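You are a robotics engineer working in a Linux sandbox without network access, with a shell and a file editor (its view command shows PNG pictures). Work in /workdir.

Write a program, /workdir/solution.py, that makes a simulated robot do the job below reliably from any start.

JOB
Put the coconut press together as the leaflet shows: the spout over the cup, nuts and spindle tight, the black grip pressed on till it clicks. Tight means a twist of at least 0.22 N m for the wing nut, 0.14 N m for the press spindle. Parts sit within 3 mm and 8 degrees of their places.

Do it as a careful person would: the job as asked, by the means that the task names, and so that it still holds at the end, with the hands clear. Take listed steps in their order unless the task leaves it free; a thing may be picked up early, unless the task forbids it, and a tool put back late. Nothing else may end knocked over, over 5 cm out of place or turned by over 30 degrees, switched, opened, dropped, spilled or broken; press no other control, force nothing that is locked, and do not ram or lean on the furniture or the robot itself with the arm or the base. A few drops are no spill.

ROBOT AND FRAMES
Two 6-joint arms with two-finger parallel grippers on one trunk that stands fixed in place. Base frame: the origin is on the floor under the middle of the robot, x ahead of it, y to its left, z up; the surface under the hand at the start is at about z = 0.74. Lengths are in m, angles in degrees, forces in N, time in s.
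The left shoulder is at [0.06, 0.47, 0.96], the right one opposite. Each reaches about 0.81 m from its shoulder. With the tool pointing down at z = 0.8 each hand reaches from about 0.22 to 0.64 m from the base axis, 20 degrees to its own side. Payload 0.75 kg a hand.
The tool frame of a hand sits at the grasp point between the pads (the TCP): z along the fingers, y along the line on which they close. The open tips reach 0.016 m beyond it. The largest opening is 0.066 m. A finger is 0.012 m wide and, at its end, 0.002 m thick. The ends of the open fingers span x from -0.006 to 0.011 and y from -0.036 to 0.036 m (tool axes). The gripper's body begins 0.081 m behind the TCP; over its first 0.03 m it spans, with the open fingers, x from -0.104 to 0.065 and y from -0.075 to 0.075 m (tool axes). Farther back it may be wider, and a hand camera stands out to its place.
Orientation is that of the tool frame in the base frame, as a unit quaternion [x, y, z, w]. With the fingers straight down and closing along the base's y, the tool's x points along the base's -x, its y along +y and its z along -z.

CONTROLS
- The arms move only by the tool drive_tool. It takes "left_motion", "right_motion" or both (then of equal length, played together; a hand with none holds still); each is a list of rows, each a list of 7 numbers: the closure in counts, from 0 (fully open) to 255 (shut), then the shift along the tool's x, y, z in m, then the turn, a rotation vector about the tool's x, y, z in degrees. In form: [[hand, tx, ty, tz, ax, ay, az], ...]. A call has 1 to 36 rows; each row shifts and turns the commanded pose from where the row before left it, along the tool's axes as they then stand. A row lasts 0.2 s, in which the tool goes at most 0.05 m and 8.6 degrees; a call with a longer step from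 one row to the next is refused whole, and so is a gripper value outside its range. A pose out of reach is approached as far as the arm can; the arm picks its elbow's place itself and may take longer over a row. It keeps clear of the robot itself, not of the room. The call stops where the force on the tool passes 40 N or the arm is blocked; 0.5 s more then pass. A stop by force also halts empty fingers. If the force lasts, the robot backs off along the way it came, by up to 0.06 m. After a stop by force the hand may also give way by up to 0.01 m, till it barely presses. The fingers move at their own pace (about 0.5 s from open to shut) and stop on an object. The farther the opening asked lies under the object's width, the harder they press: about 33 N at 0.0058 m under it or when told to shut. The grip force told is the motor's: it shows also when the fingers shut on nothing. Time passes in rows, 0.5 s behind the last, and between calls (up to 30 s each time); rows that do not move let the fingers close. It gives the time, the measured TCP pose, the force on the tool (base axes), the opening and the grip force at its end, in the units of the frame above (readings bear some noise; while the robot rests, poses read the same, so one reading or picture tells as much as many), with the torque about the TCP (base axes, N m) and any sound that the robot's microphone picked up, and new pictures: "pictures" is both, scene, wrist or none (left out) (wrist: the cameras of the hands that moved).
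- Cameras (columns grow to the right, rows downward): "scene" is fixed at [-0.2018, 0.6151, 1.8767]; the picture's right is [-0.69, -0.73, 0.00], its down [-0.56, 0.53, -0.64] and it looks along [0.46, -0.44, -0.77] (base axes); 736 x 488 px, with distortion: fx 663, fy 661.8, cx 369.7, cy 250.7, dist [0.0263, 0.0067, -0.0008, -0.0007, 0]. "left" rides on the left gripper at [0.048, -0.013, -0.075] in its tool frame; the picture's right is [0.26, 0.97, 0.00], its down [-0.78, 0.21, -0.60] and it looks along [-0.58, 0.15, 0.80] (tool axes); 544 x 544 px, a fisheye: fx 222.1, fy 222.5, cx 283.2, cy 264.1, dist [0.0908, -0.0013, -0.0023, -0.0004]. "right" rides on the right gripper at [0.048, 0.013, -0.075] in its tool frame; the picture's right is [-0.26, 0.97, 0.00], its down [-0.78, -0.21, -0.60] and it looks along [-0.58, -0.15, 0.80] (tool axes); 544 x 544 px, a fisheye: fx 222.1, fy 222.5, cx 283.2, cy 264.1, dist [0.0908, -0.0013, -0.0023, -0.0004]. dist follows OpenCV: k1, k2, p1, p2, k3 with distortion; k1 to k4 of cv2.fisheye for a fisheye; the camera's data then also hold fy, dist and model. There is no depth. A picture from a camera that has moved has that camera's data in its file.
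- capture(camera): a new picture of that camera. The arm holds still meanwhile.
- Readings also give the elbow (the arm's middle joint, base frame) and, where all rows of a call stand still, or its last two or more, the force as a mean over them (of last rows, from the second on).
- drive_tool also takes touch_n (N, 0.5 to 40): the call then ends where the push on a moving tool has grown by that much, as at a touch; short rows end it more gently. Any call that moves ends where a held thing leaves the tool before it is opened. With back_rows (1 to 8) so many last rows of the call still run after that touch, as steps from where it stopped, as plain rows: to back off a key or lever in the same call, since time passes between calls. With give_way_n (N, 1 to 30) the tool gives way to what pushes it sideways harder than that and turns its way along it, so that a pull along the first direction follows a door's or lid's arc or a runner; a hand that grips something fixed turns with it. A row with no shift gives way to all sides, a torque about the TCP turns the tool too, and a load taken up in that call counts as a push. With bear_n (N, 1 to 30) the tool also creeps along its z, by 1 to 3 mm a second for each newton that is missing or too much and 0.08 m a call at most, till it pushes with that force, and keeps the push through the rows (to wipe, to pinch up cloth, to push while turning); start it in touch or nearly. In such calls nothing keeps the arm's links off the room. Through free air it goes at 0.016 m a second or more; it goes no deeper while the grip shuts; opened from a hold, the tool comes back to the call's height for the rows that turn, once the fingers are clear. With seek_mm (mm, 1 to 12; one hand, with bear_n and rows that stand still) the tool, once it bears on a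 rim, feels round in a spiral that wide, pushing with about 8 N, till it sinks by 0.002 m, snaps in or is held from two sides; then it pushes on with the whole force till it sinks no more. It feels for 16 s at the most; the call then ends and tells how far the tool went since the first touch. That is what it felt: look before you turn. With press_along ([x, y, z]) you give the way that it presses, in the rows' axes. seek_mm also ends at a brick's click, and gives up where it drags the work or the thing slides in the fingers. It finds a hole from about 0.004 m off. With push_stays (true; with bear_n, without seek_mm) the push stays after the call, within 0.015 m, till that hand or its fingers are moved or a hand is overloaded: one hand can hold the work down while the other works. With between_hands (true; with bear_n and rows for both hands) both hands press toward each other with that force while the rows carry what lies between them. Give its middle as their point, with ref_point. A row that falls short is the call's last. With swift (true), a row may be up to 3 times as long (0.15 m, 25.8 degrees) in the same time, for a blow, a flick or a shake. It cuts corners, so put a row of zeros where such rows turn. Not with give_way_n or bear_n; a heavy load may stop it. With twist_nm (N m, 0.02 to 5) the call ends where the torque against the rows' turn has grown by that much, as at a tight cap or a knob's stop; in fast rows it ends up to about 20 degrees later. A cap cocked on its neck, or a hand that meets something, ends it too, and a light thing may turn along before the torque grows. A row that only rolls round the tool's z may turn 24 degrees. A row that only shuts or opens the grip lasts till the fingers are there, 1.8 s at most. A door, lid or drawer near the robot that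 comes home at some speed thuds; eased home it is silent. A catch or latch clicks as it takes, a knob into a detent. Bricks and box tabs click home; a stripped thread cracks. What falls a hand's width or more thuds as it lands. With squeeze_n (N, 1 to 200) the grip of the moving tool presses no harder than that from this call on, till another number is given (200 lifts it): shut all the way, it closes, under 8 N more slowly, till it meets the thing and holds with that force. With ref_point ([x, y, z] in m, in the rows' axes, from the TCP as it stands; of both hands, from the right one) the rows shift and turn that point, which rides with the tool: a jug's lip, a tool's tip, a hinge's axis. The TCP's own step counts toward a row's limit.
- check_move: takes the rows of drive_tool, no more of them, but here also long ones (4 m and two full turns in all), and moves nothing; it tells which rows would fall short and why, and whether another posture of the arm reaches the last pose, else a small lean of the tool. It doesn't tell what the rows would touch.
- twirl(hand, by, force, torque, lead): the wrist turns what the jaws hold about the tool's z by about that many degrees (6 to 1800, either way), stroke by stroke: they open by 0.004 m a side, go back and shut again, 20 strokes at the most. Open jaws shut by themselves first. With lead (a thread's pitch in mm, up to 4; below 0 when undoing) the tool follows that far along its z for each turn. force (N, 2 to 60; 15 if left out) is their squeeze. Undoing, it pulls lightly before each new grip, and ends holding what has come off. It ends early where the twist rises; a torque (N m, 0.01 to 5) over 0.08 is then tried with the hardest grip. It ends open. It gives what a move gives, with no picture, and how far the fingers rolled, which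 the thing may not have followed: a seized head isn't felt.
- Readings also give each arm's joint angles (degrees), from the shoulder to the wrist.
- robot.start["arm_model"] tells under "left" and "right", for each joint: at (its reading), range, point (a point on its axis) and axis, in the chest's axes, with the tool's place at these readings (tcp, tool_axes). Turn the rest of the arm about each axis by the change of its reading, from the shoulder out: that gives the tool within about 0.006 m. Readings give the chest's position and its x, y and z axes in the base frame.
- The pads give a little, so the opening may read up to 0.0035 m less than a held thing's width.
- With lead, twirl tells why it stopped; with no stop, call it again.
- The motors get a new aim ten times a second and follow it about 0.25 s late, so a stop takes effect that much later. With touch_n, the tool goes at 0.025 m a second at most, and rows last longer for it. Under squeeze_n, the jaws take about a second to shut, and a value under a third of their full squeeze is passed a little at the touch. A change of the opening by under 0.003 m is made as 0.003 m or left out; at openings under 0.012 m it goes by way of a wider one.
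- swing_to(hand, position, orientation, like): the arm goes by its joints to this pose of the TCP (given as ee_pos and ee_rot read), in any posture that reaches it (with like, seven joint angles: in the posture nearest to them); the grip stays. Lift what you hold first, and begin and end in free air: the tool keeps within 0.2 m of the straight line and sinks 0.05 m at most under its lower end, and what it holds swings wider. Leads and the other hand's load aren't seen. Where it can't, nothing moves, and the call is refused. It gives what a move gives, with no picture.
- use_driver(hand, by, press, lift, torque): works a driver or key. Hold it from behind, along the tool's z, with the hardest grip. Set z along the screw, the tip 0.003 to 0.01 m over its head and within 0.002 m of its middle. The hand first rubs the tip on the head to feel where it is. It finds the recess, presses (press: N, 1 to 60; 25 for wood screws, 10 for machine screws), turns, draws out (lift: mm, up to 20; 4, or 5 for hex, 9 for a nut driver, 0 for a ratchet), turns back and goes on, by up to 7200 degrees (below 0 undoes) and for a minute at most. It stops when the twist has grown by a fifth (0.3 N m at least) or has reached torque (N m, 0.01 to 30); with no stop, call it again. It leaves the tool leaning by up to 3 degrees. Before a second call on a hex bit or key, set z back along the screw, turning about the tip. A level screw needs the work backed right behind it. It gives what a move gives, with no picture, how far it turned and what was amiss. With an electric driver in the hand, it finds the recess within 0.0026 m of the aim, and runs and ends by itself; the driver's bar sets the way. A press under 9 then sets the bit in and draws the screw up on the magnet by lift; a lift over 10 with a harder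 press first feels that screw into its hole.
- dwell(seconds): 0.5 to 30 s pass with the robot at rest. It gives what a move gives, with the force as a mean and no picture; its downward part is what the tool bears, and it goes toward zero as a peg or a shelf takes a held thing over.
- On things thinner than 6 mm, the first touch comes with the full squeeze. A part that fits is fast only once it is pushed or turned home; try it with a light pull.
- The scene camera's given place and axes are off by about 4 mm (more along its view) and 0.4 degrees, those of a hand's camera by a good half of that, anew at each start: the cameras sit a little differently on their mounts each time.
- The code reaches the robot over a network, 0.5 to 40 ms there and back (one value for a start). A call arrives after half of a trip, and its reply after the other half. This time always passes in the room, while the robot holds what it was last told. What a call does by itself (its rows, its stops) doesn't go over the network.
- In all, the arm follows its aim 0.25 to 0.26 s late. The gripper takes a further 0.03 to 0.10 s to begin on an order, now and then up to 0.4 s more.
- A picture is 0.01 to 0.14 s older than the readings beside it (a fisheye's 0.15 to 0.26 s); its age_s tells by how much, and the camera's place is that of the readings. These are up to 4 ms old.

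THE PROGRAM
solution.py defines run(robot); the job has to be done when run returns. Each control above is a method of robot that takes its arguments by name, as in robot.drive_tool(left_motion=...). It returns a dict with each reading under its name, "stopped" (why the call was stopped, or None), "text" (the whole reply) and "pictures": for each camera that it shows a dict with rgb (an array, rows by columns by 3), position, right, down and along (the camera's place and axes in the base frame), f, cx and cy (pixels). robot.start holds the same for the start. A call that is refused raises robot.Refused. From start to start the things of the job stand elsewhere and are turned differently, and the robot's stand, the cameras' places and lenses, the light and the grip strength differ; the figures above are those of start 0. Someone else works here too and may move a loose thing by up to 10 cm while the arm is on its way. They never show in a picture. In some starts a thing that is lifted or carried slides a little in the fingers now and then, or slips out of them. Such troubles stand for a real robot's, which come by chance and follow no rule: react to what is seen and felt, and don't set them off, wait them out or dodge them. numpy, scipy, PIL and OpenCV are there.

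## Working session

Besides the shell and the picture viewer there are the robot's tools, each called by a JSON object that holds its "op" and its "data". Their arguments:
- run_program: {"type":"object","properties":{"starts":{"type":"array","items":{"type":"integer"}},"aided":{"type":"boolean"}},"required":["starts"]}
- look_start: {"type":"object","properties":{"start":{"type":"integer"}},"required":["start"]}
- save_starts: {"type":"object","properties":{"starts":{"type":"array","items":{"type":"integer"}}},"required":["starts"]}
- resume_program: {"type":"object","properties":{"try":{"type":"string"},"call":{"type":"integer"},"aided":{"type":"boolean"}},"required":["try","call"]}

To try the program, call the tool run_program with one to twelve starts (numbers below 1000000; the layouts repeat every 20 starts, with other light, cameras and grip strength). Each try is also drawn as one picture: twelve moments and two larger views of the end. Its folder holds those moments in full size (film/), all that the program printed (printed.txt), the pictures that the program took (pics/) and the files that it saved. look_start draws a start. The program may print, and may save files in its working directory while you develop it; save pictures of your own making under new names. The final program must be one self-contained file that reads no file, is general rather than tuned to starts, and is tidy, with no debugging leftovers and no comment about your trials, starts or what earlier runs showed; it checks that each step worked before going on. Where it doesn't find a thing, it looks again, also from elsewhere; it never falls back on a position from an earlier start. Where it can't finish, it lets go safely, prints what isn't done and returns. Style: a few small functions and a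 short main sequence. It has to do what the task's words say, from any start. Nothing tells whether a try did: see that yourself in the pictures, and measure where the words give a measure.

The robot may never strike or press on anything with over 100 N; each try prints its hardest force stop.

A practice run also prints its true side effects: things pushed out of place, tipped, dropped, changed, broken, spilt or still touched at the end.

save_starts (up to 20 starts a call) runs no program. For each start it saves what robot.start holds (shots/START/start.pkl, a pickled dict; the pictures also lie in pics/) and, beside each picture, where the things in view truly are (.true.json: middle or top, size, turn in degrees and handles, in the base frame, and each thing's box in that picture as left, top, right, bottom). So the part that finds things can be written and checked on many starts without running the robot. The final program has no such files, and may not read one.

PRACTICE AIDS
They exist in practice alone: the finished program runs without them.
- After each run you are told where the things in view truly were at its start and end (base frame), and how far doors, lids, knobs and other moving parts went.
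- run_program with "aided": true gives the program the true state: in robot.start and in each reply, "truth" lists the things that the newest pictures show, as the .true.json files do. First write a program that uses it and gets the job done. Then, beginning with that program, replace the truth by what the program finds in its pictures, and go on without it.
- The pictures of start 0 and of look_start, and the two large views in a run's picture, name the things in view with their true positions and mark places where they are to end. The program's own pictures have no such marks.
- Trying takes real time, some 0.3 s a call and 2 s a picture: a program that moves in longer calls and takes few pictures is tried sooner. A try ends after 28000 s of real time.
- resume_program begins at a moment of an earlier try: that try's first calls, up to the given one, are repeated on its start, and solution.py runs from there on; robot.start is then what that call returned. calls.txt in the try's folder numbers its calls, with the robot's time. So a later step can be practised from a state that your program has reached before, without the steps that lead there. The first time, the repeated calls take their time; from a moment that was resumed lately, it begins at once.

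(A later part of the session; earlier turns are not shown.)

```bash
cd /workdir && cat p/c_shapes.py p/d_world.py
```

```text
from b_vision import *
# ---------------------------------------------------------------- the things' shapes

def finger_outline(gap):
    shape = Shape(1.2 * MM)
    corners = MM * np.array([(8.8, 0.12, 16.4), (-1.1, 0.12, 16.4), (8.8, 1.76, 16.4), (-1.1, 1.76, 16.4),
                             (13.5, 3.2, -8.8), (13.9, 12.45, -8.8), (-24.2, 6.44, -48), (-24.2, 12, -48)])
    window = MM * np.array([(2.5, 2.0, -3), (-13.3, 6.4, -48), (10.6, 5.8, -42)])
    for side in (1, -1):
        shape.hull((corners + Y * gap / 2) * [1, side, 1], ANY, [(0, 1), (0, 2), (0, 4), (2, 5), (1, 6)])
        apex, *feet = (window + Y * gap / 2) * [1, side, 1]
        for foot in feet:
            shape.line(apex, foot, ANY, 0.6)
    return shape


def finger_bulk(gap):
    shape = Shape()
    blade = [(9.7, -0.7, 17), (-2, -0.7, 17), (9.7, 2.6, 17), (-2, 2.6, 17),
             (20, 5, -34), (20, 25, -34), (-26, 5.6, -50), (-26, 14, -50)]
    knuckle = [(x, y, z) for y in (5.5, 25) for x, z in ((19, -33), (25, -44), (26, -56), (-24, -50), (-24, -75), (24, -75))]
    for side in (1, -1):
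        for part in (blade, knuckle):
            shape.hull((np.array(part) * MM + Y * gap / 2) * [1, side, 1])
    return shape


def frame_shape():
    shape = Shape(0.003)
    corners = np.array([[-1, -1], [1, -1], [1, 1], [-1, 1], [-1, -1]]) * [0.1, 0.09]
    for a, b in zip(corners, corners[1:]):
        shape.line([*a, 0.0092], [*b, 0.0092], RED, facing=-1).line([*a, 0.0063], [*b, 0.0063], RED, facing=1)
    shape.circle(0.0277, 0.0722, LIGHT, at=(0, 0.03)).lathe([(0, 0.0722), (0.0277, 0.0722), (0.0285, 0)], (0, 0.03))
    shape.step = 0.0015
    for at in ((-0.075, 0.03), (0.075, 0.03)):
        shape.circle(0.01125, 0.0155, UNRED, at=at).circle(0.0071, 0.1348, LIGHT, at=at).circle(0.00306, 0.204, LIGHT, at=at)
        shape.wall(0.0069, 0.016, 0.0069, 0.134, ANY, 0.5, at).wall(0.0039, 0.135, 0.0039, 0.202, ANY, 0.5, at)
        shape.lathe(MM * np.array([(0, 204), (3.06, 204), (3.9, 202), (3.9, 134.8), (7.1, 134.8), (6.9, 0)]), at)
    shape.circle(0.0268, 0.0168, DARK, at=(0, -0.053), facing=-1).circle(0.028, 0.0168, LIGHT, at=(0, -0.053), facing=1)
    shape.step = 0.003
    return shape


def tray_shape(kind):
    shape, points, tangents = Shape(0.005), [], []
    arc = (np.arange(7) + 0.5) / 7 * np.pi / 2
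    for quarter in range(4):
        u, v = (0.114, 0.149) if quarter % 2 == 0 else (0.149, 0.114)
        t, axes = np.arange(0.0025 - v, v, 0.005), turn(Z * quarter * np.pi / 2)
        points += [np.c_[u + 0.018 + 0 * t, t, 0.014 + 0 * t] @ axes.T,
                   np.c_[u + 0.018 * np.cos(arc), v + 0.018 * np.sin(arc), 0.014 + 0 * arc] @ axes.T]
        tangents += [np.tile(Y, (len(t), 1)) @ axes.T, np.c_[-np.sin(arc), np.cos(arc), 0 * arc] @ axes.T]
    shape.tubes.append((np.vstack(points), np.vstack(tangents), 0.003, kind, 1))
    return shape


def vessel(outer, inner, height, floor, step):
    shape = Shape(step).circle(outer, height, LIGHT).circle(inner, height, DARK).circle(inner, floor, ANY, 0.5)
    shape.wall(outer, 0, outer, height, ANY, 0.7).circle(outer, 0.0005, ANY, 0.7)
    return shape.lathe([(outer, 0), (outer, height), (inner, height), (inner, floor), (0, floor)])


def strainer_shape():
    shape = Shape(0.002).circle(0.0266, 0.024, LIGHT).circle(0.0243, 0.024, DARK)
    shape.circle(0.0194, 0.0156, DARK).circle(0.0194, 0.003, LIGHT, 0.5)
    return shape.lathe(MM * np.array([(21, 0), (21, 15), (26.6, 24), (24.3, 24), (19.4, 15.6), (19.4, 3), (0, 3)]))


def pan_shape():
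    shape = Shape(0.003).circle(0.052, 0.028, LIGHT).circle(0.0497, 0.028, DARK)
    shape.circle(0.0383, 0.0127, ANY, 0.5).circle(0.0515, 0.0103, ANY, 0.5)
    spout = np.linspace((0, -0.053, 0.0155), (0, -0.075, 0.0142), 12)
    shape.tubes += [(spout, np.tile(-Y * side, (12, 1)), 0.005, UNRED, 3) for side in (1, -1)]
    shape.line((-0.0025, -0.0787, 0.0138), (0.0025, -0.0787, 0.0138), ANY)
    return shape.lathe(MM * np.array([(0, 10.3), (51.5, 10.3), (52, 28), (49.7, 28), (49.5, 12.3), (0, 12.3)]))


def plunger_shape():
    shape = Shape(0.002).circle(0.032, 0.006, LIGHT).circle(0.0085, 0.038, ANY).circle(0.0085, 0.006, ANY)
    shape.wall(0.0085, 0.006, 0.0085, 0.038, ANY)
    return shape.lathe(MM * np.array([(32, 0), (32, 6), (8.5, 6), (8.5, 38), (0, 38)]))


def spacer_shape():
    shape = Shape(0.0015).circle(0.0093, 0.04, ANY).circle(0.0046, 0.0394, DARK).circle(0.0093, 0, DARK)
    shape.wall(0.0093, 0, 0.0093, 0.04, DARK)
    return shape.lathe(MM * np.array([(9.3, 0), (9.3, 40), (6, 40), (4.6, 39.4)]))


def bar_shape():
    shape = Shape(0.003)
    corners = np.array([[-1, -1], [1, -1], [1, 1], [-1, 1], [-1, -1]]) * [0.094, 0.015]
    for a, b in zip(corners, corners[1:]):
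        shape.line([*a, 0.014], [*b, 0.014], ANY)
    shape.step = 0.0015
    for x, radius in ((-0.075, 0.00465), (0, 0.0065), (0.075, 0.00465)):
        shape.circle(radius, 0.014, DARK, at=(x, 0))
    shape.step = 0.003
    return shape.box((-0.094, -0.015, 0), (0.094, 0.015, 0.014))


def washer_shape():
    shape = Shape(0.0015).circle(0.0127, 0.004, UNBLUE).circle(0.00455, 0.004, BLUE).circle(0.0127, 0, DARK, 0.5, facing=1)
    return shape.lathe([(0.0127, 0), (0.0127, 0.004), (0.0045, 0.004)])


def nut_shape():
    shape = Shape(0.001).circle(0.0083, 0.0116, LIGHT).circle(0.0046, 0.0116, DARK)
    shape.circle(0.0082, 0.0005, ANY, 0.5, facing=1).wall(0.0082, 0, 0.0083, 0.0116, ANY, 0.5)
    wing = [(5.7, 11.6), (11.7, 22), (19.5, 22), (20.1, 11.7), (11.9, 3), (8, 2.3)]
    for side in (1, -1):
        faces = [MM * np.array([(side * x, y, z) for x, z in wing]) for y in (-1.6, 1.6)]
        for face in faces:
            for a, b, weight in zip(face, face[1:], (1, 1, 0.5, 0.5, 0.5)):
                shape.line(a, b, ANY, weight)
        shape.line(faces[0][2], faces[1][2], ANY).hull(np.vstack(faces))
    return shape.lathe([(0.0082, 0), (0.0083, 0.0116), (0.0046, 0.0116)])


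def spindle_shape():
    shape = Shape(0.0015).circle(0.0146, 0.047, UNBLUE, facing=-1).circle(0.0146, 0.028, UNBLUE, facing=1)
    shape.circle(0.0034, 0.06, ANY).circle(0.0048, 0.0493, ANY).circle(0.0132, 0.0493, ANY, 0.5, facing=1)
    shape.wall(0.0146, 0.028, 0.0146, 0.047, UNBLUE).wall(0.0048, 0.0493, 0.0048, 0.058, ANY)
    return shape.lathe(MM * np.array([(14.6, 28), (14.6, 47), (13.2, 49.3), (4.8, 49.3), (4.8, 58.5), (3.4, 60), (0, 60)]))


def star_shape():
    def outline(a, z):
        radius = 0.0246 - 0.0019 * np.cos(6 * a)
        return np.c_[radius * np.cos(a), radius * np.sin(a), z + 0 * a]

    shape, a = Shape(0.002), (np.arange(78) + 0.5) / 78 * 2 * np.pi
    for z, facing in ((0.0265, -1), (0.0158, 1)):
        shape.fixed.append((outline(a, z), unit(outline(a + 1e-4, z) - outline(a, z)), DARK, 1, facing))
    return shape.lathe(MM * np.array([(10, 0), (10, 16), (20, 16), (20, 26.5), (0, 26.5)]))


from c_shapes import *
# ---------------------------------------------------------------- what is known

class Belief:
    """One Kalman filter over all corrections: the errors of the arms' readings and of the things' poses."""

    def __init__(self):
        self.x, self.P = np.zeros(0), np.zeros((0, 0))

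    def add(self, sigma):
        self.x, self.P = np.r_[self.x, 0 * sigma], block_diag(self.P, np.diag(sigma ** 2))
        return np.arange(len(self.x) - len(sigma), len(self.x))

    def fade(self, slots, keep, sigma):
        """Forgets all but the share keep of what is known about these numbers."""
        self.x[slots] *= keep
        self.P[slots] *= keep
        self.P[:, slots] *= keep
        self.P[slots, slots] += (1 - keep ** 2) * sigma ** 2

    def predict(self, function, slots):
        """The pose that the function gives, how it changes with each correction, and its covariance."""
        T, slope = function(), np.zeros((6, len(self.x)))
        for i in slots:
            self.x[i] += 1e-6
            slope[:, i] = between(T, function()) / 1e-6
            self.x[i] -= 1e-6
        return T, slope, slope @ self.P @ slope.T + np.diag(spread(0.15, 0.05) ** 2)

    def learn(self, slope, before, change, after):
        """Takes in that a predicted pose has turned out changed, its covariance shrinking from before to after."""
        gain = self.P @ slope.T @ inv(before)
        self.x += gain @ change
        self.P -= gain @ (before - after) @ gain.T
        self.P = (self.P + self.P.T) / 2


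class Thing:
    """Something that stands on the table, or rides on another thing or on a hand."""

    def __init__(self, belief, name, shape):
        self.belief, self.name, self.shape = belief, name, shape
        self.own, self.parent, self.rest = belief.add(np.zeros(6)), None, None

    def put(self, parent, rest, sigma):
        self.parent, self.rest = parent, rest
        self.belief.fade(self.own, 0.0, sigma)

    def scatter(self, sigma, about=None):
        """The covariance of shifts and turns by sigma, in its own axes or in those of a pose on its parent."""
        L = self.local()
        about = L if about is None else about
        J = np.stack([between(L, nudge(about, d) @ inv(about) @ L) for d in 1e-6 * np.eye(6)], 1) / 1e-6 * sigma
        return J @ J.T

    def loosen(self, sigma, about=None):
        """Allows for the thing having been pushed since it was last seen."""
        self.belief.P[np.ix_(self.own, self.own)] += self.scatter(sigma, about)

    def local(self):
        return nudge(self.rest, self.belief.x[self.own])

    def pose(self):
        return self.parent.pose() @ self.local() if self.parent else self.local()

    def slots(self):
        return set(self.own) | (self.parent.slots() if self.parent else set())


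def standing(mm, deg):
    """How unsure the pose of a thing is that stands level at a known height."""
    return np.array([mm * MM, mm * MM, 0.3 * MM, 0.05 * DEG, 0.05 * DEG, deg * DEG])


# ---------------------------------------------------------------- an arm

OPEN = 0.0659
PLAY = np.radians([0.12, 0.6, 0.25, 0.1, 0.1, 0.1])
LOCAL_ERROR = spread(0.7, 0.25)
STIFFNESS = np.array([1.25, 3.0, 2.0, 1.2, 2.0, 0.15]) / DEG
ROW = spread(1000, 1)


class Arm:
    """Moves the true tool to poses, making up for the errors of the readings and for the joints' friction."""

    def __init__(self, robot, side, belief):
        self.robot, self.side, self.belief = robot, side, belief
        self.shoulder = np.add(robot.start["chest position"], robot.start["arm_model"][side]["point"][1])
        self.joint_slots = belief.add(np.radians([2, 2, 2, 2, 2, 2, 1, 1, 1]))
        self.stand_slots, self.local_slots = belief.add(spread(2, 0.3)), belief.add(LOCAL_ERROR)
        self.closure, self.heard = 0, ""
        self.take_in(robot.start)
        self.aim, self.lag = self.q.copy(), np.zeros(6)
        self.camera = Thing(belief, side + " camera", None)
        pic = robot.start["pictures"][side]
        axes = Rotation.from_matrix(np.array([pic["right"], pic["down"], pic["along"]]).T).as_matrix()
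        self.camera.put(self, inv(self.read) @ pose(pic["position"], axes), spread(2.5, 0.25))

    def take_in(self, reply):
        self.reply, self.gap = reply, reply[self.side + "_finger_gap"]
        self.read = pose(reply[self.side + "_ee_pos"], Rotation.from_quat(reply[self.side + "_ee_rot"]).as_matrix())
        self.q = joints_for(self.shoulder, self.read)

    def force(self):
        return np.array(self.reply[self.side + "_ft_force"])

    def twist(self):
        return self.reply[self.side + "_wrist_torque"][2]

    def slots(self):
        return {*self.joint_slots, *self.stand_slots, *self.local_slots}

    def joint_errors(self, q):
        """Each joint's offset, and the sag of the three that bear weight."""
        e = self.belief.x[self.joint_slots]
        hand = np.sin(q[1] + q[2] + q[4])
        fore = np.sin(q[1] + q[2]) + 0.5 * hand
        return e[:6] + [0, e[6] * (np.sin(q[1] + BEND) + 0.6 * fore), e[7] * fore, 0, e[8] * hand, 0]

    def stand(self):
        return nudge(pose(self.shoulder), self.belief.x[self.stand_slots])

    def pose(self):
        return nudge(self.stand() @ tool_at(0, self.q + self.joint_errors(self.q)), self.belief.x[self.local_slots])

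    def reading_for(self, T):
        true = joints_for(0, inv(self.stand()) @ T @ inv(nudge(np.eye(4), self.belief.x[self.local_slots])))
        return true - self.joint_errors(true - self.joint_errors(true))

    def reaches(self, T, bent=0.0):
        q = self.reading_for(T)
        return bool(np.all(q > LOWEST) and np.all(q < HIGHEST) and q[2] > bent)

    def call(self, tool, **arguments):
        self.take_in(getattr(self.robot, tool)(**arguments))
        self.heard += self.reply.get("heard", "")
        stopped = self.reply["stopped"] or ("out of reach" in self.reply["text"] and "it fell short")
        if stopped or tool != "drive_tool":
            self.aim, self.lag = self.q.copy(), np.zeros(6)
        return stopped

    def drive(self, steps, pictures="none", **options):
        rows = [[self.closure, *map(float, step)] for step in steps]
        return self.call("drive_tool", **{self.side + "_motion": rows}, pictures=pictures, **options)

    def follow(self, path, **options):
        """Plays a path of joint angles; where a joint turns back, its command first crosses the friction's play."""
        steps, last, before = [], self.q, self.q
        for q in path:
            lag = np.clip(self.lag + (q - last) / (0.02 * DEG), -1, 1)
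            aim = self.aim + q - last + (lag - self.lag) * PLAY
            steps.append(between(tool_at(0, self.aim), tool_at(0, aim)) / ROW)
            self.aim, self.lag, last = aim, lag, q
        for first in range(0, len(steps), 34):
            stopped = self.drive(steps[first:first + 34] + [np.zeros(6)], **options)
            if stopped:
                return stopped
        followed = (abs(last - before) > 0.05 * DEG) & ((self.q - before) * self.lag > 0.12 * DEG)
        self.lag = np.where(followed, self.lag, np.clip(self.lag + (last - self.q) / PLAY, -1, 1))

    def line(self, start, end, pace):
        """Joint angles along a straight line, eased at both ends, in rows of at most pace."""
        A, B = tool_at(self.shoulder, start), tool_at(self.shoulder, end)
        turning = max(abs(end - start)[5], norm(between(A, B)[3:])) + 0.3 * abs(end - start)[3]
        count = int(1.6 * max(norm(B[:3, 3] - A[:3, 3]) / pace, turning / (min(6.5, 400 * pace) * DEG))) + 2
        path = []
        for share in (1 - np.cos(np.pi * np.arange(1, count + 1) / count)) / 2:
            q = start + share * (end - start)
            straight = pose(A[:3, 3] + share * (B[:3, 3] - A[:3, 3]), tool_at(0, q)[:3, :3])
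            path.append(q + wrapped(joints_for(self.shoulder, straight) - q))
        return path

    def lines_through(self, poses, pace):
        way = between(self.pose(), poses[-1])
        self.belief.fade(self.local_slots, np.exp(-norm(way[:3]) / 0.4 - norm(way[3:]) / 3), LOCAL_ERROR)
        if not all(self.reaches(T) for T in poses):
            raise Trouble(f"the {self.side} hand cannot reach {poses[-1][:3, 3].round(3)}")
        stops = [self.q] + [self.reading_for(T) for T in poses]
        return [q for start, end in zip(stops, stops[1:]) for q in self.line(start, end, pace)]

    def glide(self, goal, pace=0.035, **options):
        """One straight move; tells why it was stopped, if it was."""
        return self.follow(self.lines_through([goal], pace), **options)

    def spring(self, q, force):
        """By how much the joints' commands have to lie beyond q for the tool to push with a force."""
        return point_slope(q, np.zeros(3)).T @ force / STIFFNESS

    def preload(self, offset):
        """Sets the joints' commands this far beyond their readings, to begin or to end a push."""
        aims = [tool_at(0, q) for q in np.linspace(self.aim, self.q + offset, 6)]
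        self.aim, self.lag = self.q + offset, np.zeros(6)
        self.drive([between(A, B) / ROW for A, B in zip(aims, aims[1:])])

    def move(self, goal, pace=0.035):
        stopped = self.glide(goal, pace)
        if stopped:
            raise Trouble(f"the {self.side} hand was stopped: {stopped}")

    def inch(self, goal, point, rise, slack=0.0):
        """One small step that takes a point of the tool toward its upright line in the goal pose, and up by about rise."""
        miss, step = apply(goal, point) - apply(self.pose(), point), self.reading_for(goal) - self.q
        step[3:] *= abs(step[3:]) > [0.7 * DEG, 0.7 * DEG, 0.25 * DEG]
        slope = point_slope(self.q, point)
        way = np.r_[0.65 * miss[:2], rise] - slope[:, 3:] @ step[3:]
        step[:3] = np.linalg.solve(slope[:, :3], way)
        waist, elbow = np.linalg.solve(slope[:2, [0, 2]], way[:2])
        if abs(way[2] - slope[2, [0, 2]] @ [waist, elbow]) < slack:
            step[:3] = waist, 0, elbow
        step *= abs(step) > 0.03 * DEG
        self.follow([self.q + share * step for share in (0.5, 0.85, 1)])

    def settle(self, goal, across=0.001, along=0.002, point=(0, 0, 0), swivel=1.0):
        """Corrects what friction has left, till a point of the tool is that near its goal."""
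        for _ in range(10):
            miss, turning = apply(goal, point) - apply(self.pose(), point), between(self.pose(), goal)[3:] / DEG
            if norm(miss[:2]) < across and abs(miss[2]) < along and norm(turning[:2]) < 1.2 and abs(turning[2]) < swivel:
                return
            if miss[2] < 0 and self.force()[2] > 10:
                return
            if norm(miss) > 0.02 or norm(turning) > 8:
                self.move(goal, 0.015)
                continue
            self.inch(goal, point, 0.8 * miss[2], 0.7 * along)

    def roll(self, angle, rate=24, **options):
        """Turns the last joint alone, by at most rate degrees a row."""
        count = int(abs(angle) / DEG / rate) + 1
        self.aim[5] += angle
        return self.drive([[0, 0, 0, 0, 0, angle / DEG / count]] * count + [np.zeros(6)], **options)

    def open_to(self, gap):
        self.closure = int(np.clip(255 * (1 - gap / OPEN), 0, 255))
        self.drive([np.zeros(6)])

    def shut(self, force=200):
        self.closure = 255
        self.drive([np.zeros(6)] * 3, squeeze_n=force)


# ---------------------------------------------------------------- looking

class Look:
    """A new picture of a hand's camera, and the fitting of things to it."""

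    def __init__(self, arm, things):
        arm.drive([np.zeros(6)], pictures="wrist")
        self.arm, self.camera, self.things, self.belief = arm, arm.camera, things, arm.belief
        self.view = View(arm.reply["pictures"][arm.side])

    def expect(self, thing):
        return self.belief.predict(lambda: inv(self.camera.pose()) @ thing.pose(), self.camera.slots() | thing.slots())

    def in_the_way(self, thing):
        """The fingers and the other things as the camera has them, and what rides on the thing itself."""
        eye = inv(self.camera.pose())
        known = [other for other in self.things if other is not thing and other.rest is not None]
        others = [(other.shape, eye @ other.pose()) for other in known if other.parent is not thing]
        return ([(finger_bulk(self.arm.gap), inv(self.camera.local()))] + others,
                [(other.shape, other.local()) for other in known if other.parent is thing])

    def find_fingers(self):
        guess, slope, cov = self.expect(self.arm)
        fit = Fit(self.view, finger_outline(self.arm.gap), guess, cov)
        if fit.score > 0.5:
            self.belief.learn(slope, cov, between(guess, fit.T), fit.cov)

    def sees(self, thing, least=0.45, start=None):
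        """Whether the thing shows where it is thought to be; if so, the belief learns from it."""
        guess, slope, cov = self.expect(thing)
        self.fit = Fit(self.view, thing.shape, guess, cov, *self.in_the_way(thing), start)
        if self.fit.score >= least:
            self.belief.learn(slope, cov, between(guess, self.fit.T), self.fit.cov)
        return self.fit.score >= least

    def tracks(self, thing, slight, far, least, about=None):
        """Sees a thing that has moved slightly since the last look or, if that fits much better, by far more."""
        thing.loosen(slight, about)
        (guess, _, cov), hiding = self.expect(thing), self.in_the_way(thing)
        near, wide = (Fit(self.view, thing.shape, guess, cov + more, *hiding) for more in (0, thing.scatter(far, about)))
        if wide.merit() < max(least, near.merit()) + 0.08:
            return self.sees(thing, least, near.T)
        print("   JUMP", thing.name, "%.2f -> %.2f" % (near.score, wide.score), between(guess, wide.T) / spread(1, 1))  # debug
        thing.loosen(far, about)
        return self.adopt(thing, wide, least)

    def sees_turned(self, thing, least):
        """Sees a thing that may have been turned about its upright axis by any angle."""
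        (guess, _, cov), hiding = self.expect(thing), self.in_the_way(thing)
        fits = [(Fit(self.view, thing.shape, guess @ T, cov, *hiding), T) for T in turns(0, thing.period)]
        fit, turned = max(fits, key=lambda pair: pair[0].score)
        thing.rest = thing.rest @ turned
        return self.sees(thing, least, fit.T)

    def search(self, thing, shape, foot, region, yaws, cell, tries):
        """Fits of the thing, in this shape, at its likeliest places in a region, the best first."""
        fits, eye, hiding = [], inv(self.camera.pose()), self.in_the_way(thing)
        for _, place in likely_places(self.view, inv(eye), shape, foot, region, yaws, cell)[:tries]:
            cov = self.belief.predict(lambda: inv(self.camera.pose()) @ place, self.camera.slots())[2]
            cov[[0, 1, 5]] = cov[:, [0, 1, 5]] = 0
            fits.append(Fit(self.view, shape, eye @ place, cov + np.diag(standing(1500 * cell, 4) ** 2), *hiding))
            fits[-1].place = flat(*(inv(eye) @ fits[-1].T)[:2, 3], foot, yaw_of(inv(eye) @ fits[-1].T))
        return sorted(fits, key=Fit.merit, reverse=True)

    def adopt(self, thing, fit, least=0.45):
        """Takes in a fit that may lie far from where the thing was thought to be."""
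        guess, slope, cov = self.expect(thing)
        fit = Fit(self.view, thing.shape, guess, cov, *self.in_the_way(thing), fit.T)
        self.belief.learn(slope, cov, between(guess, fit.T), cov)
        return self.sees(thing, least, fit.T)
```

```bash
cd /workdir && cat p/e_plan.py p/f_bench.py
```

```text
from d_world import *
# ---------------------------------------------------------------- the parts

POST, TIP = 0.075, 0.0164


class Lie:
    """A way in which a part can lie, and the tool's poses on it that take it with the tips depth under its top (mm)."""

    def __init__(self, shape, top, depth, foot=0, period=0, rim=0, shift=3, yaws=(0,), leans=(0, 10, 20, 30, -10, -20)):
        self.shape, self.skin, self.foot, self.period = shape, shape.skin(), foot * MM, period * DEG
        self.depth, self.pinch = depth * MM, pose(Z * (TIP - depth * MM / 2))
        grips = [flat(yaw=(yaw - 90 * side) * DEG) @ pointing((0, side * rim * MM, (top - depth / 2) * MM), 0, lean * DEG)
                 @ pose(-shift * MM * X) @ inv(self.pinch) for yaw in yaws for lean in leans for side in (1, -1)]
        self.grips = [grip for grip in grips if (shape.stance @ grip)[2, 2] < -0.3]


class Part(Thing):
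    """A loose part, in mm: the width that the fingers close on, how it lies ready and how after a fall, and its peg."""

    def __init__(self, arm, name, width, ready, *fallen, peg=(0, 0)):
        super().__init__(arm.belief, name, ready.shape)
        self.arm, self.width, self.ready, self.lies, self.period = arm, width * MM, ready, [ready, *fallen], ready.period
        self.radius, self.peg = norm(ready.skin[:, :2], axis=1).max(), Shape().lathe(MM * np.array([(peg[0], 0), peg])).skin()
        self.source, self.last_place, self.fast = None, None, False

    def lay(self, lie, parent, rest, sigma):
        self.lie, self.shape, self.skin = lie, lie.shape, lie.skin
        self.put(parent, rest, sigma)

    def forget(self):
        self.last_place = self.pose()[:2, 3]
        self.parent = self.rest = None

    def goes(self, base, place, entry, keyed=False, drop=0):
        """Its seat lies at a place on the base; it meets that from entry above and is let go from drop above."""
        self.base, self.place, self.entry, self.keyed, self.drop = base, np.array(place) * MM, entry * MM, keyed, drop * MM
        return self

    def screws(self, pitch, twist, fork=0):
        """It is screwed till the wrist feels that twist: in a grip, or by fingers that stand fork apart against its wings."""
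        self.pitch, self.twist, self.fork = pitch * MM, twist, fork * MM
        self.turning_grip = pointing(Z * (0.009 + TIP)) if fork else self.ready.grips[0]
        return self


# ---------------------------------------------------------------- choosing poses

HEELS = MM * np.array([(x, y * side, z) for x, y, z in ((66, 25, -68), (-120, 25, -92), (0, 76, -81)) for side in (1, -1)])


def hand_boxes(gap):
    g = gap / 2 / MM
    finger = [(-8, g, -8, 11, g + 8, 17), (-18, g + 2, -34, 17, g + 20, -8), (-27, g + 5, -81, 24, g + 27, -34)]
    mirrored = [(x0, -y1, z0, x1, -y0, z1) for x0, y0, z0, x1, y1, z1 in finger]
    body = [(-35, -76, -110, 20, 76, -81), (15, -25, -95, 66, 25, -68), (-120, -25, -142, -30, 25, -92)]
    return MM * np.reshape(finger + mirrored + body, (-1, 2, 3))


def clearance(T, boxes, points):
    Q = apply(inv(T), points)
    Q = Q[norm(Q - [-0.02, 0, -0.06], axis=1) < 0.16][:, None]
    outside = np.maximum(0, np.maximum(boxes[:, 0] - Q, Q - boxes[:, 1]))
    return np.sqrt((outside ** 2).sum(2).min(initial=1.0))


def strain(arm, T):
    """How near a pose is to the arm's limits."""
    q = arm.reading_for(T)
    margin = np.minimum(q - LOWEST, HIGHEST - q) / DEG
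    return np.inf if np.any(margin < [4, 4, 4, 4, 4, 10]) else np.sum((np.maximum(0, [0, 0, 26, 0, 0, 20] - margin) / 10) ** 2) + 0.02 * q[5] ** 2


def hardship(arm, poses, gap, points):
    """What speaks against a way through tool poses: the arm's limits, a leaning hand and things near it."""
    cost = max(strain(arm, T) for T in poses) + (tilt_of(poses[-1]) / (15 * DEG)) ** 2
    if cost == np.inf:
        return cost
    boxes = hand_boxes(gap)
    between_poses = [pose(A[:3, 3] + share * (B[:3, 3] - A[:3, 3]), B[:3, :3])
                     for A, B in zip(poses, poses[1:]) for share in (0.35, 0.7)]
    room = min(clearance(T, boxes, points) for T in poses + between_poses)
    room = min(room, apply(poses[-1], HEELS)[:, 2].min() - TABLE - 0.008)
    return cost + (max(0, 0.018 - room) / 0.004) ** 2 + 1000 * (room < 0.002)


def drawn_in(arm, T):
    """The pose, shifted toward the shoulder as far as it takes to reach it with ease."""
    for _ in range(40):
        if arm.reaches(T, 40 * DEG):
            break
        T = pose(-0.005 * unit((T[:3, 3] - arm.shoulder) * [1, 1, 0])) @ T
    return T


def at_height(T, z):
    return raised(T, z - T[2, 3])


def travel(arm, goal, z):
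    """Goes up to the height z, across and down to the goal."""
    for T in (arm.pose(), goal):
        if T[2, 3] < z - 0.01:
            arm.move(drawn_in(arm, at_height(T, z)))
    arm.move(goal)


def overview(arm, point, height, swivel=0.0):
    """A tool pose whose camera has a point of the table in the clear part of its picture."""
    way = np.asarray(point[:2]) - arm.shoulder[:2]
    short = max(0, norm(way) - 0.44)
    camera = pointing((*point[:2], TABLE), np.arctan2(way[1], way[0]), np.arctan2(short, height))
    return drawn_in(arm, camera @ flat(yaw=swivel) @ pose((-0.048, 0, 0.075 - np.hypot(short, height))))


from e_plan import *
# ---------------------------------------------------------------- finding things

HIGH, TRAY = 1.02, TABLE + 0.003
ASLANT = (-45, -55, -65, -75, -90)


class Bench:
    """The two arms and all that they work on."""

    def __init__(self, robot):
        belief = Belief()
        self.left, self.right = left, right = Arm(robot, "left", belief), Arm(robot, "right", belief)
        self.frame, self.trays, self.edge = Thing(belief, "frame", frame_shape()), {}, None
        self.frame.skin = self.frame.shape.skin()
        self.fixtures = []
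        self.list_vessels(left, self.frame)
        self.list_fittings(right, self.frame)
        self.parts = [self.pan, self.basket, self.plunger, self.strainer, self.cup, self.bar, self.star,
                      self.spindle, *self.spacers, *self.washers, *self.nuts]

    def list_vessels(self, arm, frame):
        self.cup = Part(arm, "cup", 49.2, Lie(vessel(0.0246, 0.0223, 0.042, 0.003, 0.002), 42, 16)).goes(frame, (0, -53, 12), 5)
        self.strainer = Part(arm, "strainer", 53.2, Lie(strainer_shape(), 24, 6)).goes(self.cup, (0, 0, 28), 14)
        self.pan = Part(arm, "drip pan", 2.3, Lie(pan_shape(), 28, 10, period=360, rim=50.9, yaws=range(-65, 250, 10)))
        self.pan.goes(frame, (0, 30, 65), 7, keyed=True)
        tipped = Lie(Tipped([(36, 0), (36, 70), (33.6, 48)], ANY), 68, 10, period=360, rim=34.8,
                     yaws=range(0, 360, 15), leans=(-35, -45, -55, 35, 45))
        self.basket = Part(arm, "basket", 2.4, Lie(vessel(0.036, 0.0336, 0.07, 0.048, 0.003), 70, 14, rim=34.8), tipped)
        self.basket.goes(self.pan, (0, 0, 10), 18)
        self.plunger = Part(arm, "plunger", 17, Lie(plunger_shape(), 38, 16)).goes(self.basket, (0, 0, 48), 22)

    def list_fittings(self, arm, frame):
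        lies = Lie(spacer_shape(), 40, 16), Lie(Tipped([(9.3, 0), (9.3, 40), (4.6, 40)], DARK), 35, 10, period=180, leans=ASLANT)
        self.spacers = [Part(arm, "spacer", 18.6, *lies, peg=(3, 10)).goes(frame, (x, 30, 135), 69, drop=2) for x in (-75, 75)]
        self.bar = Part(arm, "cross bar", 30, Lie(bar_shape(), 14, 11, period=180, yaws=[90]))
        self.bar.goes(frame, (0, 30, 175), 29, keyed=True, drop=2)
        lies = Lie(washer_shape(), 4, 6.5, foot=12), Lie(washer_shape(), 4, 3.5, leans=[0])
        self.washers = [Part(arm, "washer", 26, *lies, peg=(8, 16)).goes(frame, (x, 30, 189), 15, drop=6) for x in (-75, 75)]
        self.nuts = [Part(arm, "wing nut", 39.5, Lie(nut_shape(), 22, 10, period=180, shift=0, leans=[0]))
                     .goes(frame, (x, 30, 193), 11.5, drop=8).screws(1.25, 0.42, fork=22) for x in (-75, 75)]
        tipped = Lie(Tipped([(4.6, 0), (4.6, 27), (14.6, 27), (14.6, 48), (4.2, 49), (4.2, 59)], UNBLUE), 45, 12, period=360, leans=ASLANT)
        self.spindle = Part(arm, "spindle", 29.2, Lie(spindle_shape(), 49, 15, foot=3, shift=0, leans=[0]), tipped, peg=(11, 28))
        self.spindle.goes(self.bar, (0, 0, -11), 25, drop=11).screws(1.75, 0.28)
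        self.star = Part(arm, "star grip", 47, Lie(star_shape(), 29, 12, period=60)).goes(self.spindle, (0, 0, 49), 11, drop=2)

    def look(self, arm):
        return Look(arm, [self.frame] + self.parts)

    def obstacles(self, but=None):
        known = [thing for thing in [self.frame] + self.parts if thing.rest is not None and thing is not but]
        return np.vstack([apply(thing.pose(), thing.skin) for thing in known] + self.fixtures)

    def ground(self, arm, place):
        """The height of what a thing at this place lies on: the arm's tray, the frame's plate or the table."""
        for T, half, height in ((self.trays[arm], (0.132, 0.167), TRAY), (self.frame.pose(), (0.1, 0.09), TABLE + 0.009)):
            if np.all(abs(between(T, place)[:2]) < half):
                return height
        return TABLE

    def outward(self, arm):
        return 1 if arm is self.left else -1

    def go(self, arm, goal, z=0.93):
        """Travels to a pose at the height z or, where the way passes near the posts, high over them."""
        way = apply(inv(self.frame.pose()), np.linspace(arm.pose()[:3, 3], goal[:3, 3], 30))
        near = np.hypot(np.maximum(0, abs(way[:, 0]) - POST), way[:, 1] - 0.03).min() < 0.1
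        travel(arm, goal, HIGH + 0.02 if near else z)

    def park(self, arm):
        travel(arm, pointing((0.36, 0.38 * self.outward(arm), HIGH)), HIGH)

    def find_frame(self, arm, middle=(0.45, -0.05)):
        """Finds the frame anew; this also shows how far off the arm's readings are."""
        for swivel, shift in ((0, 0), (50, 0.05), (-50, -0.05), (90, 0)):
            travel(arm, overview(arm, np.add(middle, (0, shift)), 0.37, swivel * DEG), HIGH)
            look = self.look(arm)
            look.find_fingers()
            region = [(middle[0] - 0.17, middle[0] + 0.17), (middle[1] - 0.2, middle[1] + 0.2)]
            fit = look.search(self.frame, self.frame.shape, TABLE, region, np.radians(np.arange(0, 360, 6)), 0.004, 8)[0]
            if fit.merit() > 0.48:
                if self.frame.rest is None or norm(between(self.frame.pose(), fit.place)[:3]) > 0.06:
                    self.frame.put(None, fit.place, standing(50, 20))
                if look.adopt(self.frame, fit):
                    return
        raise Trouble("the frame is not to be seen")

    def find_tray(self, arm):
        side = self.outward(arm)
        for swivel, y in ((0, 0.32), (40, 0.26), (-40, 0.38)):
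            travel(arm, overview(arm, (0.46, side * y), 0.35, swivel * DEG), HIGH)
            look = self.look(arm)
            look.find_fingers()
            score, place = likely_places(look.view, arm.camera.pose(), tray_shape(ANY), TABLE,
                                         [(0.33, 0.56), sorted((side * 0.12, side * 0.52))],
                                         np.radians(np.arange(-120, -60, 2)), 0.004)[0]
            if score > 0.55:
                self.trays[arm] = place
                self.fixtures.append(apply(place, tray_shape(ANY).tubes[0][0]))
                return
        raise Trouble(f"the {arm.side} tray is not to be seen")

    def find_edge(self, arm):
        """Finds the table's near edge, all along which the picture turns from dark to light."""
        xs = np.arange(0.12, self.trays[arm][0, 3] - 0.18, 0.002)
        for y in (0.2 * self.outward(arm), 0.3 * self.outward(arm)):
            travel(arm, overview(arm, (xs[-1], y), 0.35), HIGH)
            view = self.look(arm).view
            uv = view.pixels(apply(inv(arm.camera.pose()), table_grid(xs, y + np.arange(-0.12, 0.12, 0.005), TABLE)))
            light = view.at(view.layers, uv)[..., 0]
            rise = np.median(view.inside(uv[:-2]) * (light[2:] - light[:-2]) / (light[2:] + light[:-2] + 5), 1)
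            self.edge = xs[1 + rise.argmax()] if rise.max() > 0.08 else xs[-1] - 0.02
            print("EDGE", self.edge, rise.max(), xs[-1])  # debug
            if rise.max() > 0.08:
                return

    def survey(self, arm, wanted=None):
        """Finds all of the arm's parts that still lie about; looks from other places till the wanted one shows."""
        loose = [part for part in self.parts if part.arm is arm and part.parent is None]
        for part in loose:
            part.rest = None
        tray = self.trays[arm][:2, 3]
        lost = tray + (0.03, 0) if wanted is None or wanted.last_place is None else wanted.last_place
        for middle, swivel, reach in ((tray, 0, 0.16), (lost, 45, 0.2), (tray - (0.05, 0), -45, 0.26), (tray + (0.07, 0), 90, 0.26)):
            self.go(arm, overview(arm, middle, 0.31, swivel * DEG), 0.96)
            look = self.look(arm)
            look.find_fingers()
            for part in loose:
                if part.rest is None and self.spot(look, part, part.lies if wanted else [part.ready], TRAY, middle, reach, 1.4):
                    self.fixtures += [] if wanted else [apply(at_height(part.pose(), TRAY), part.peg)]
            if wanted.rest is not None and self.inspect(wanted) if wanted else all(part.rest is not None for part in loose):
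                return
        if wanted:
            raise Trouble(f"the {wanted.name} is not to be seen")

    def inspect(self, part):
        """Sees from near by how a part lies that has been found anew; if it is tipped, the view is on one of its ends."""
        arm, place, points = part.arm, part.pose(), self.obstacles()
        views = [place @ pointing(Z * 0.02, yaw * DEG, 35 * DEG) @ pose((-0.048, 0, 0.075 - distance))
                 for distance in (0.2, 0.26) for yaw in (90, -90)]
        free = [T for T in views if hardship(arm, [at_height(T, 0.96), T], arm.gap, points) < 20]
        self.go(arm, (free + [overview(arm, place[:2, 3], 0.31)])[0], 0.96)
        part.rest = None
        return self.spot(self.look(arm), part, part.lies, self.ground(arm, place), place[:2, 3], 0.05, 1)

    def spot(self, look, part, lies, ground, middle, reach, favour):
        """Searches round a place for a part, in favour of its ready lie, leaving out the places that other things take."""
        region, found = [(middle[0] - reach, middle[0] + reach), (middle[1] + 0.03 - reach, middle[1] - 0.03 + reach)], []
        taken = [apply(other.pose(), other.skin) for other in [self.frame] + self.parts if other.rest is not None]
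        step = 3 * DEG if part.radius > 0.08 else 10 * DEG
        for lie in lies:
            for fit in look.search(part, lie.shape, ground + lie.foot, region, np.arange(0, lie.period or step, step), 0.0015, 6):
                free = all(norm(points[:, :2] - fit.place[:2, 3], axis=1).min() > 0.009 for points in taken)
                if fit.merit() > 0.35: print("     spot", part.name, lies.index(lie), fit.place[:2, 3] * 1e3, "%.0f %.2f %.1f" % (yaw_of(fit.place) / DEG, fit.merit(), fit.support), free)  # debug
                if fit.merit() > 0.42 and free:
                    found.append((fit.support * (favour if lie is part.ready else 1), lie, fit.place))
        if found:
            _, lie, place = max(found, key=lambda option: option[0])
            part.lay(lie, None, place, standing(6, 6))
        return bool(found)
```

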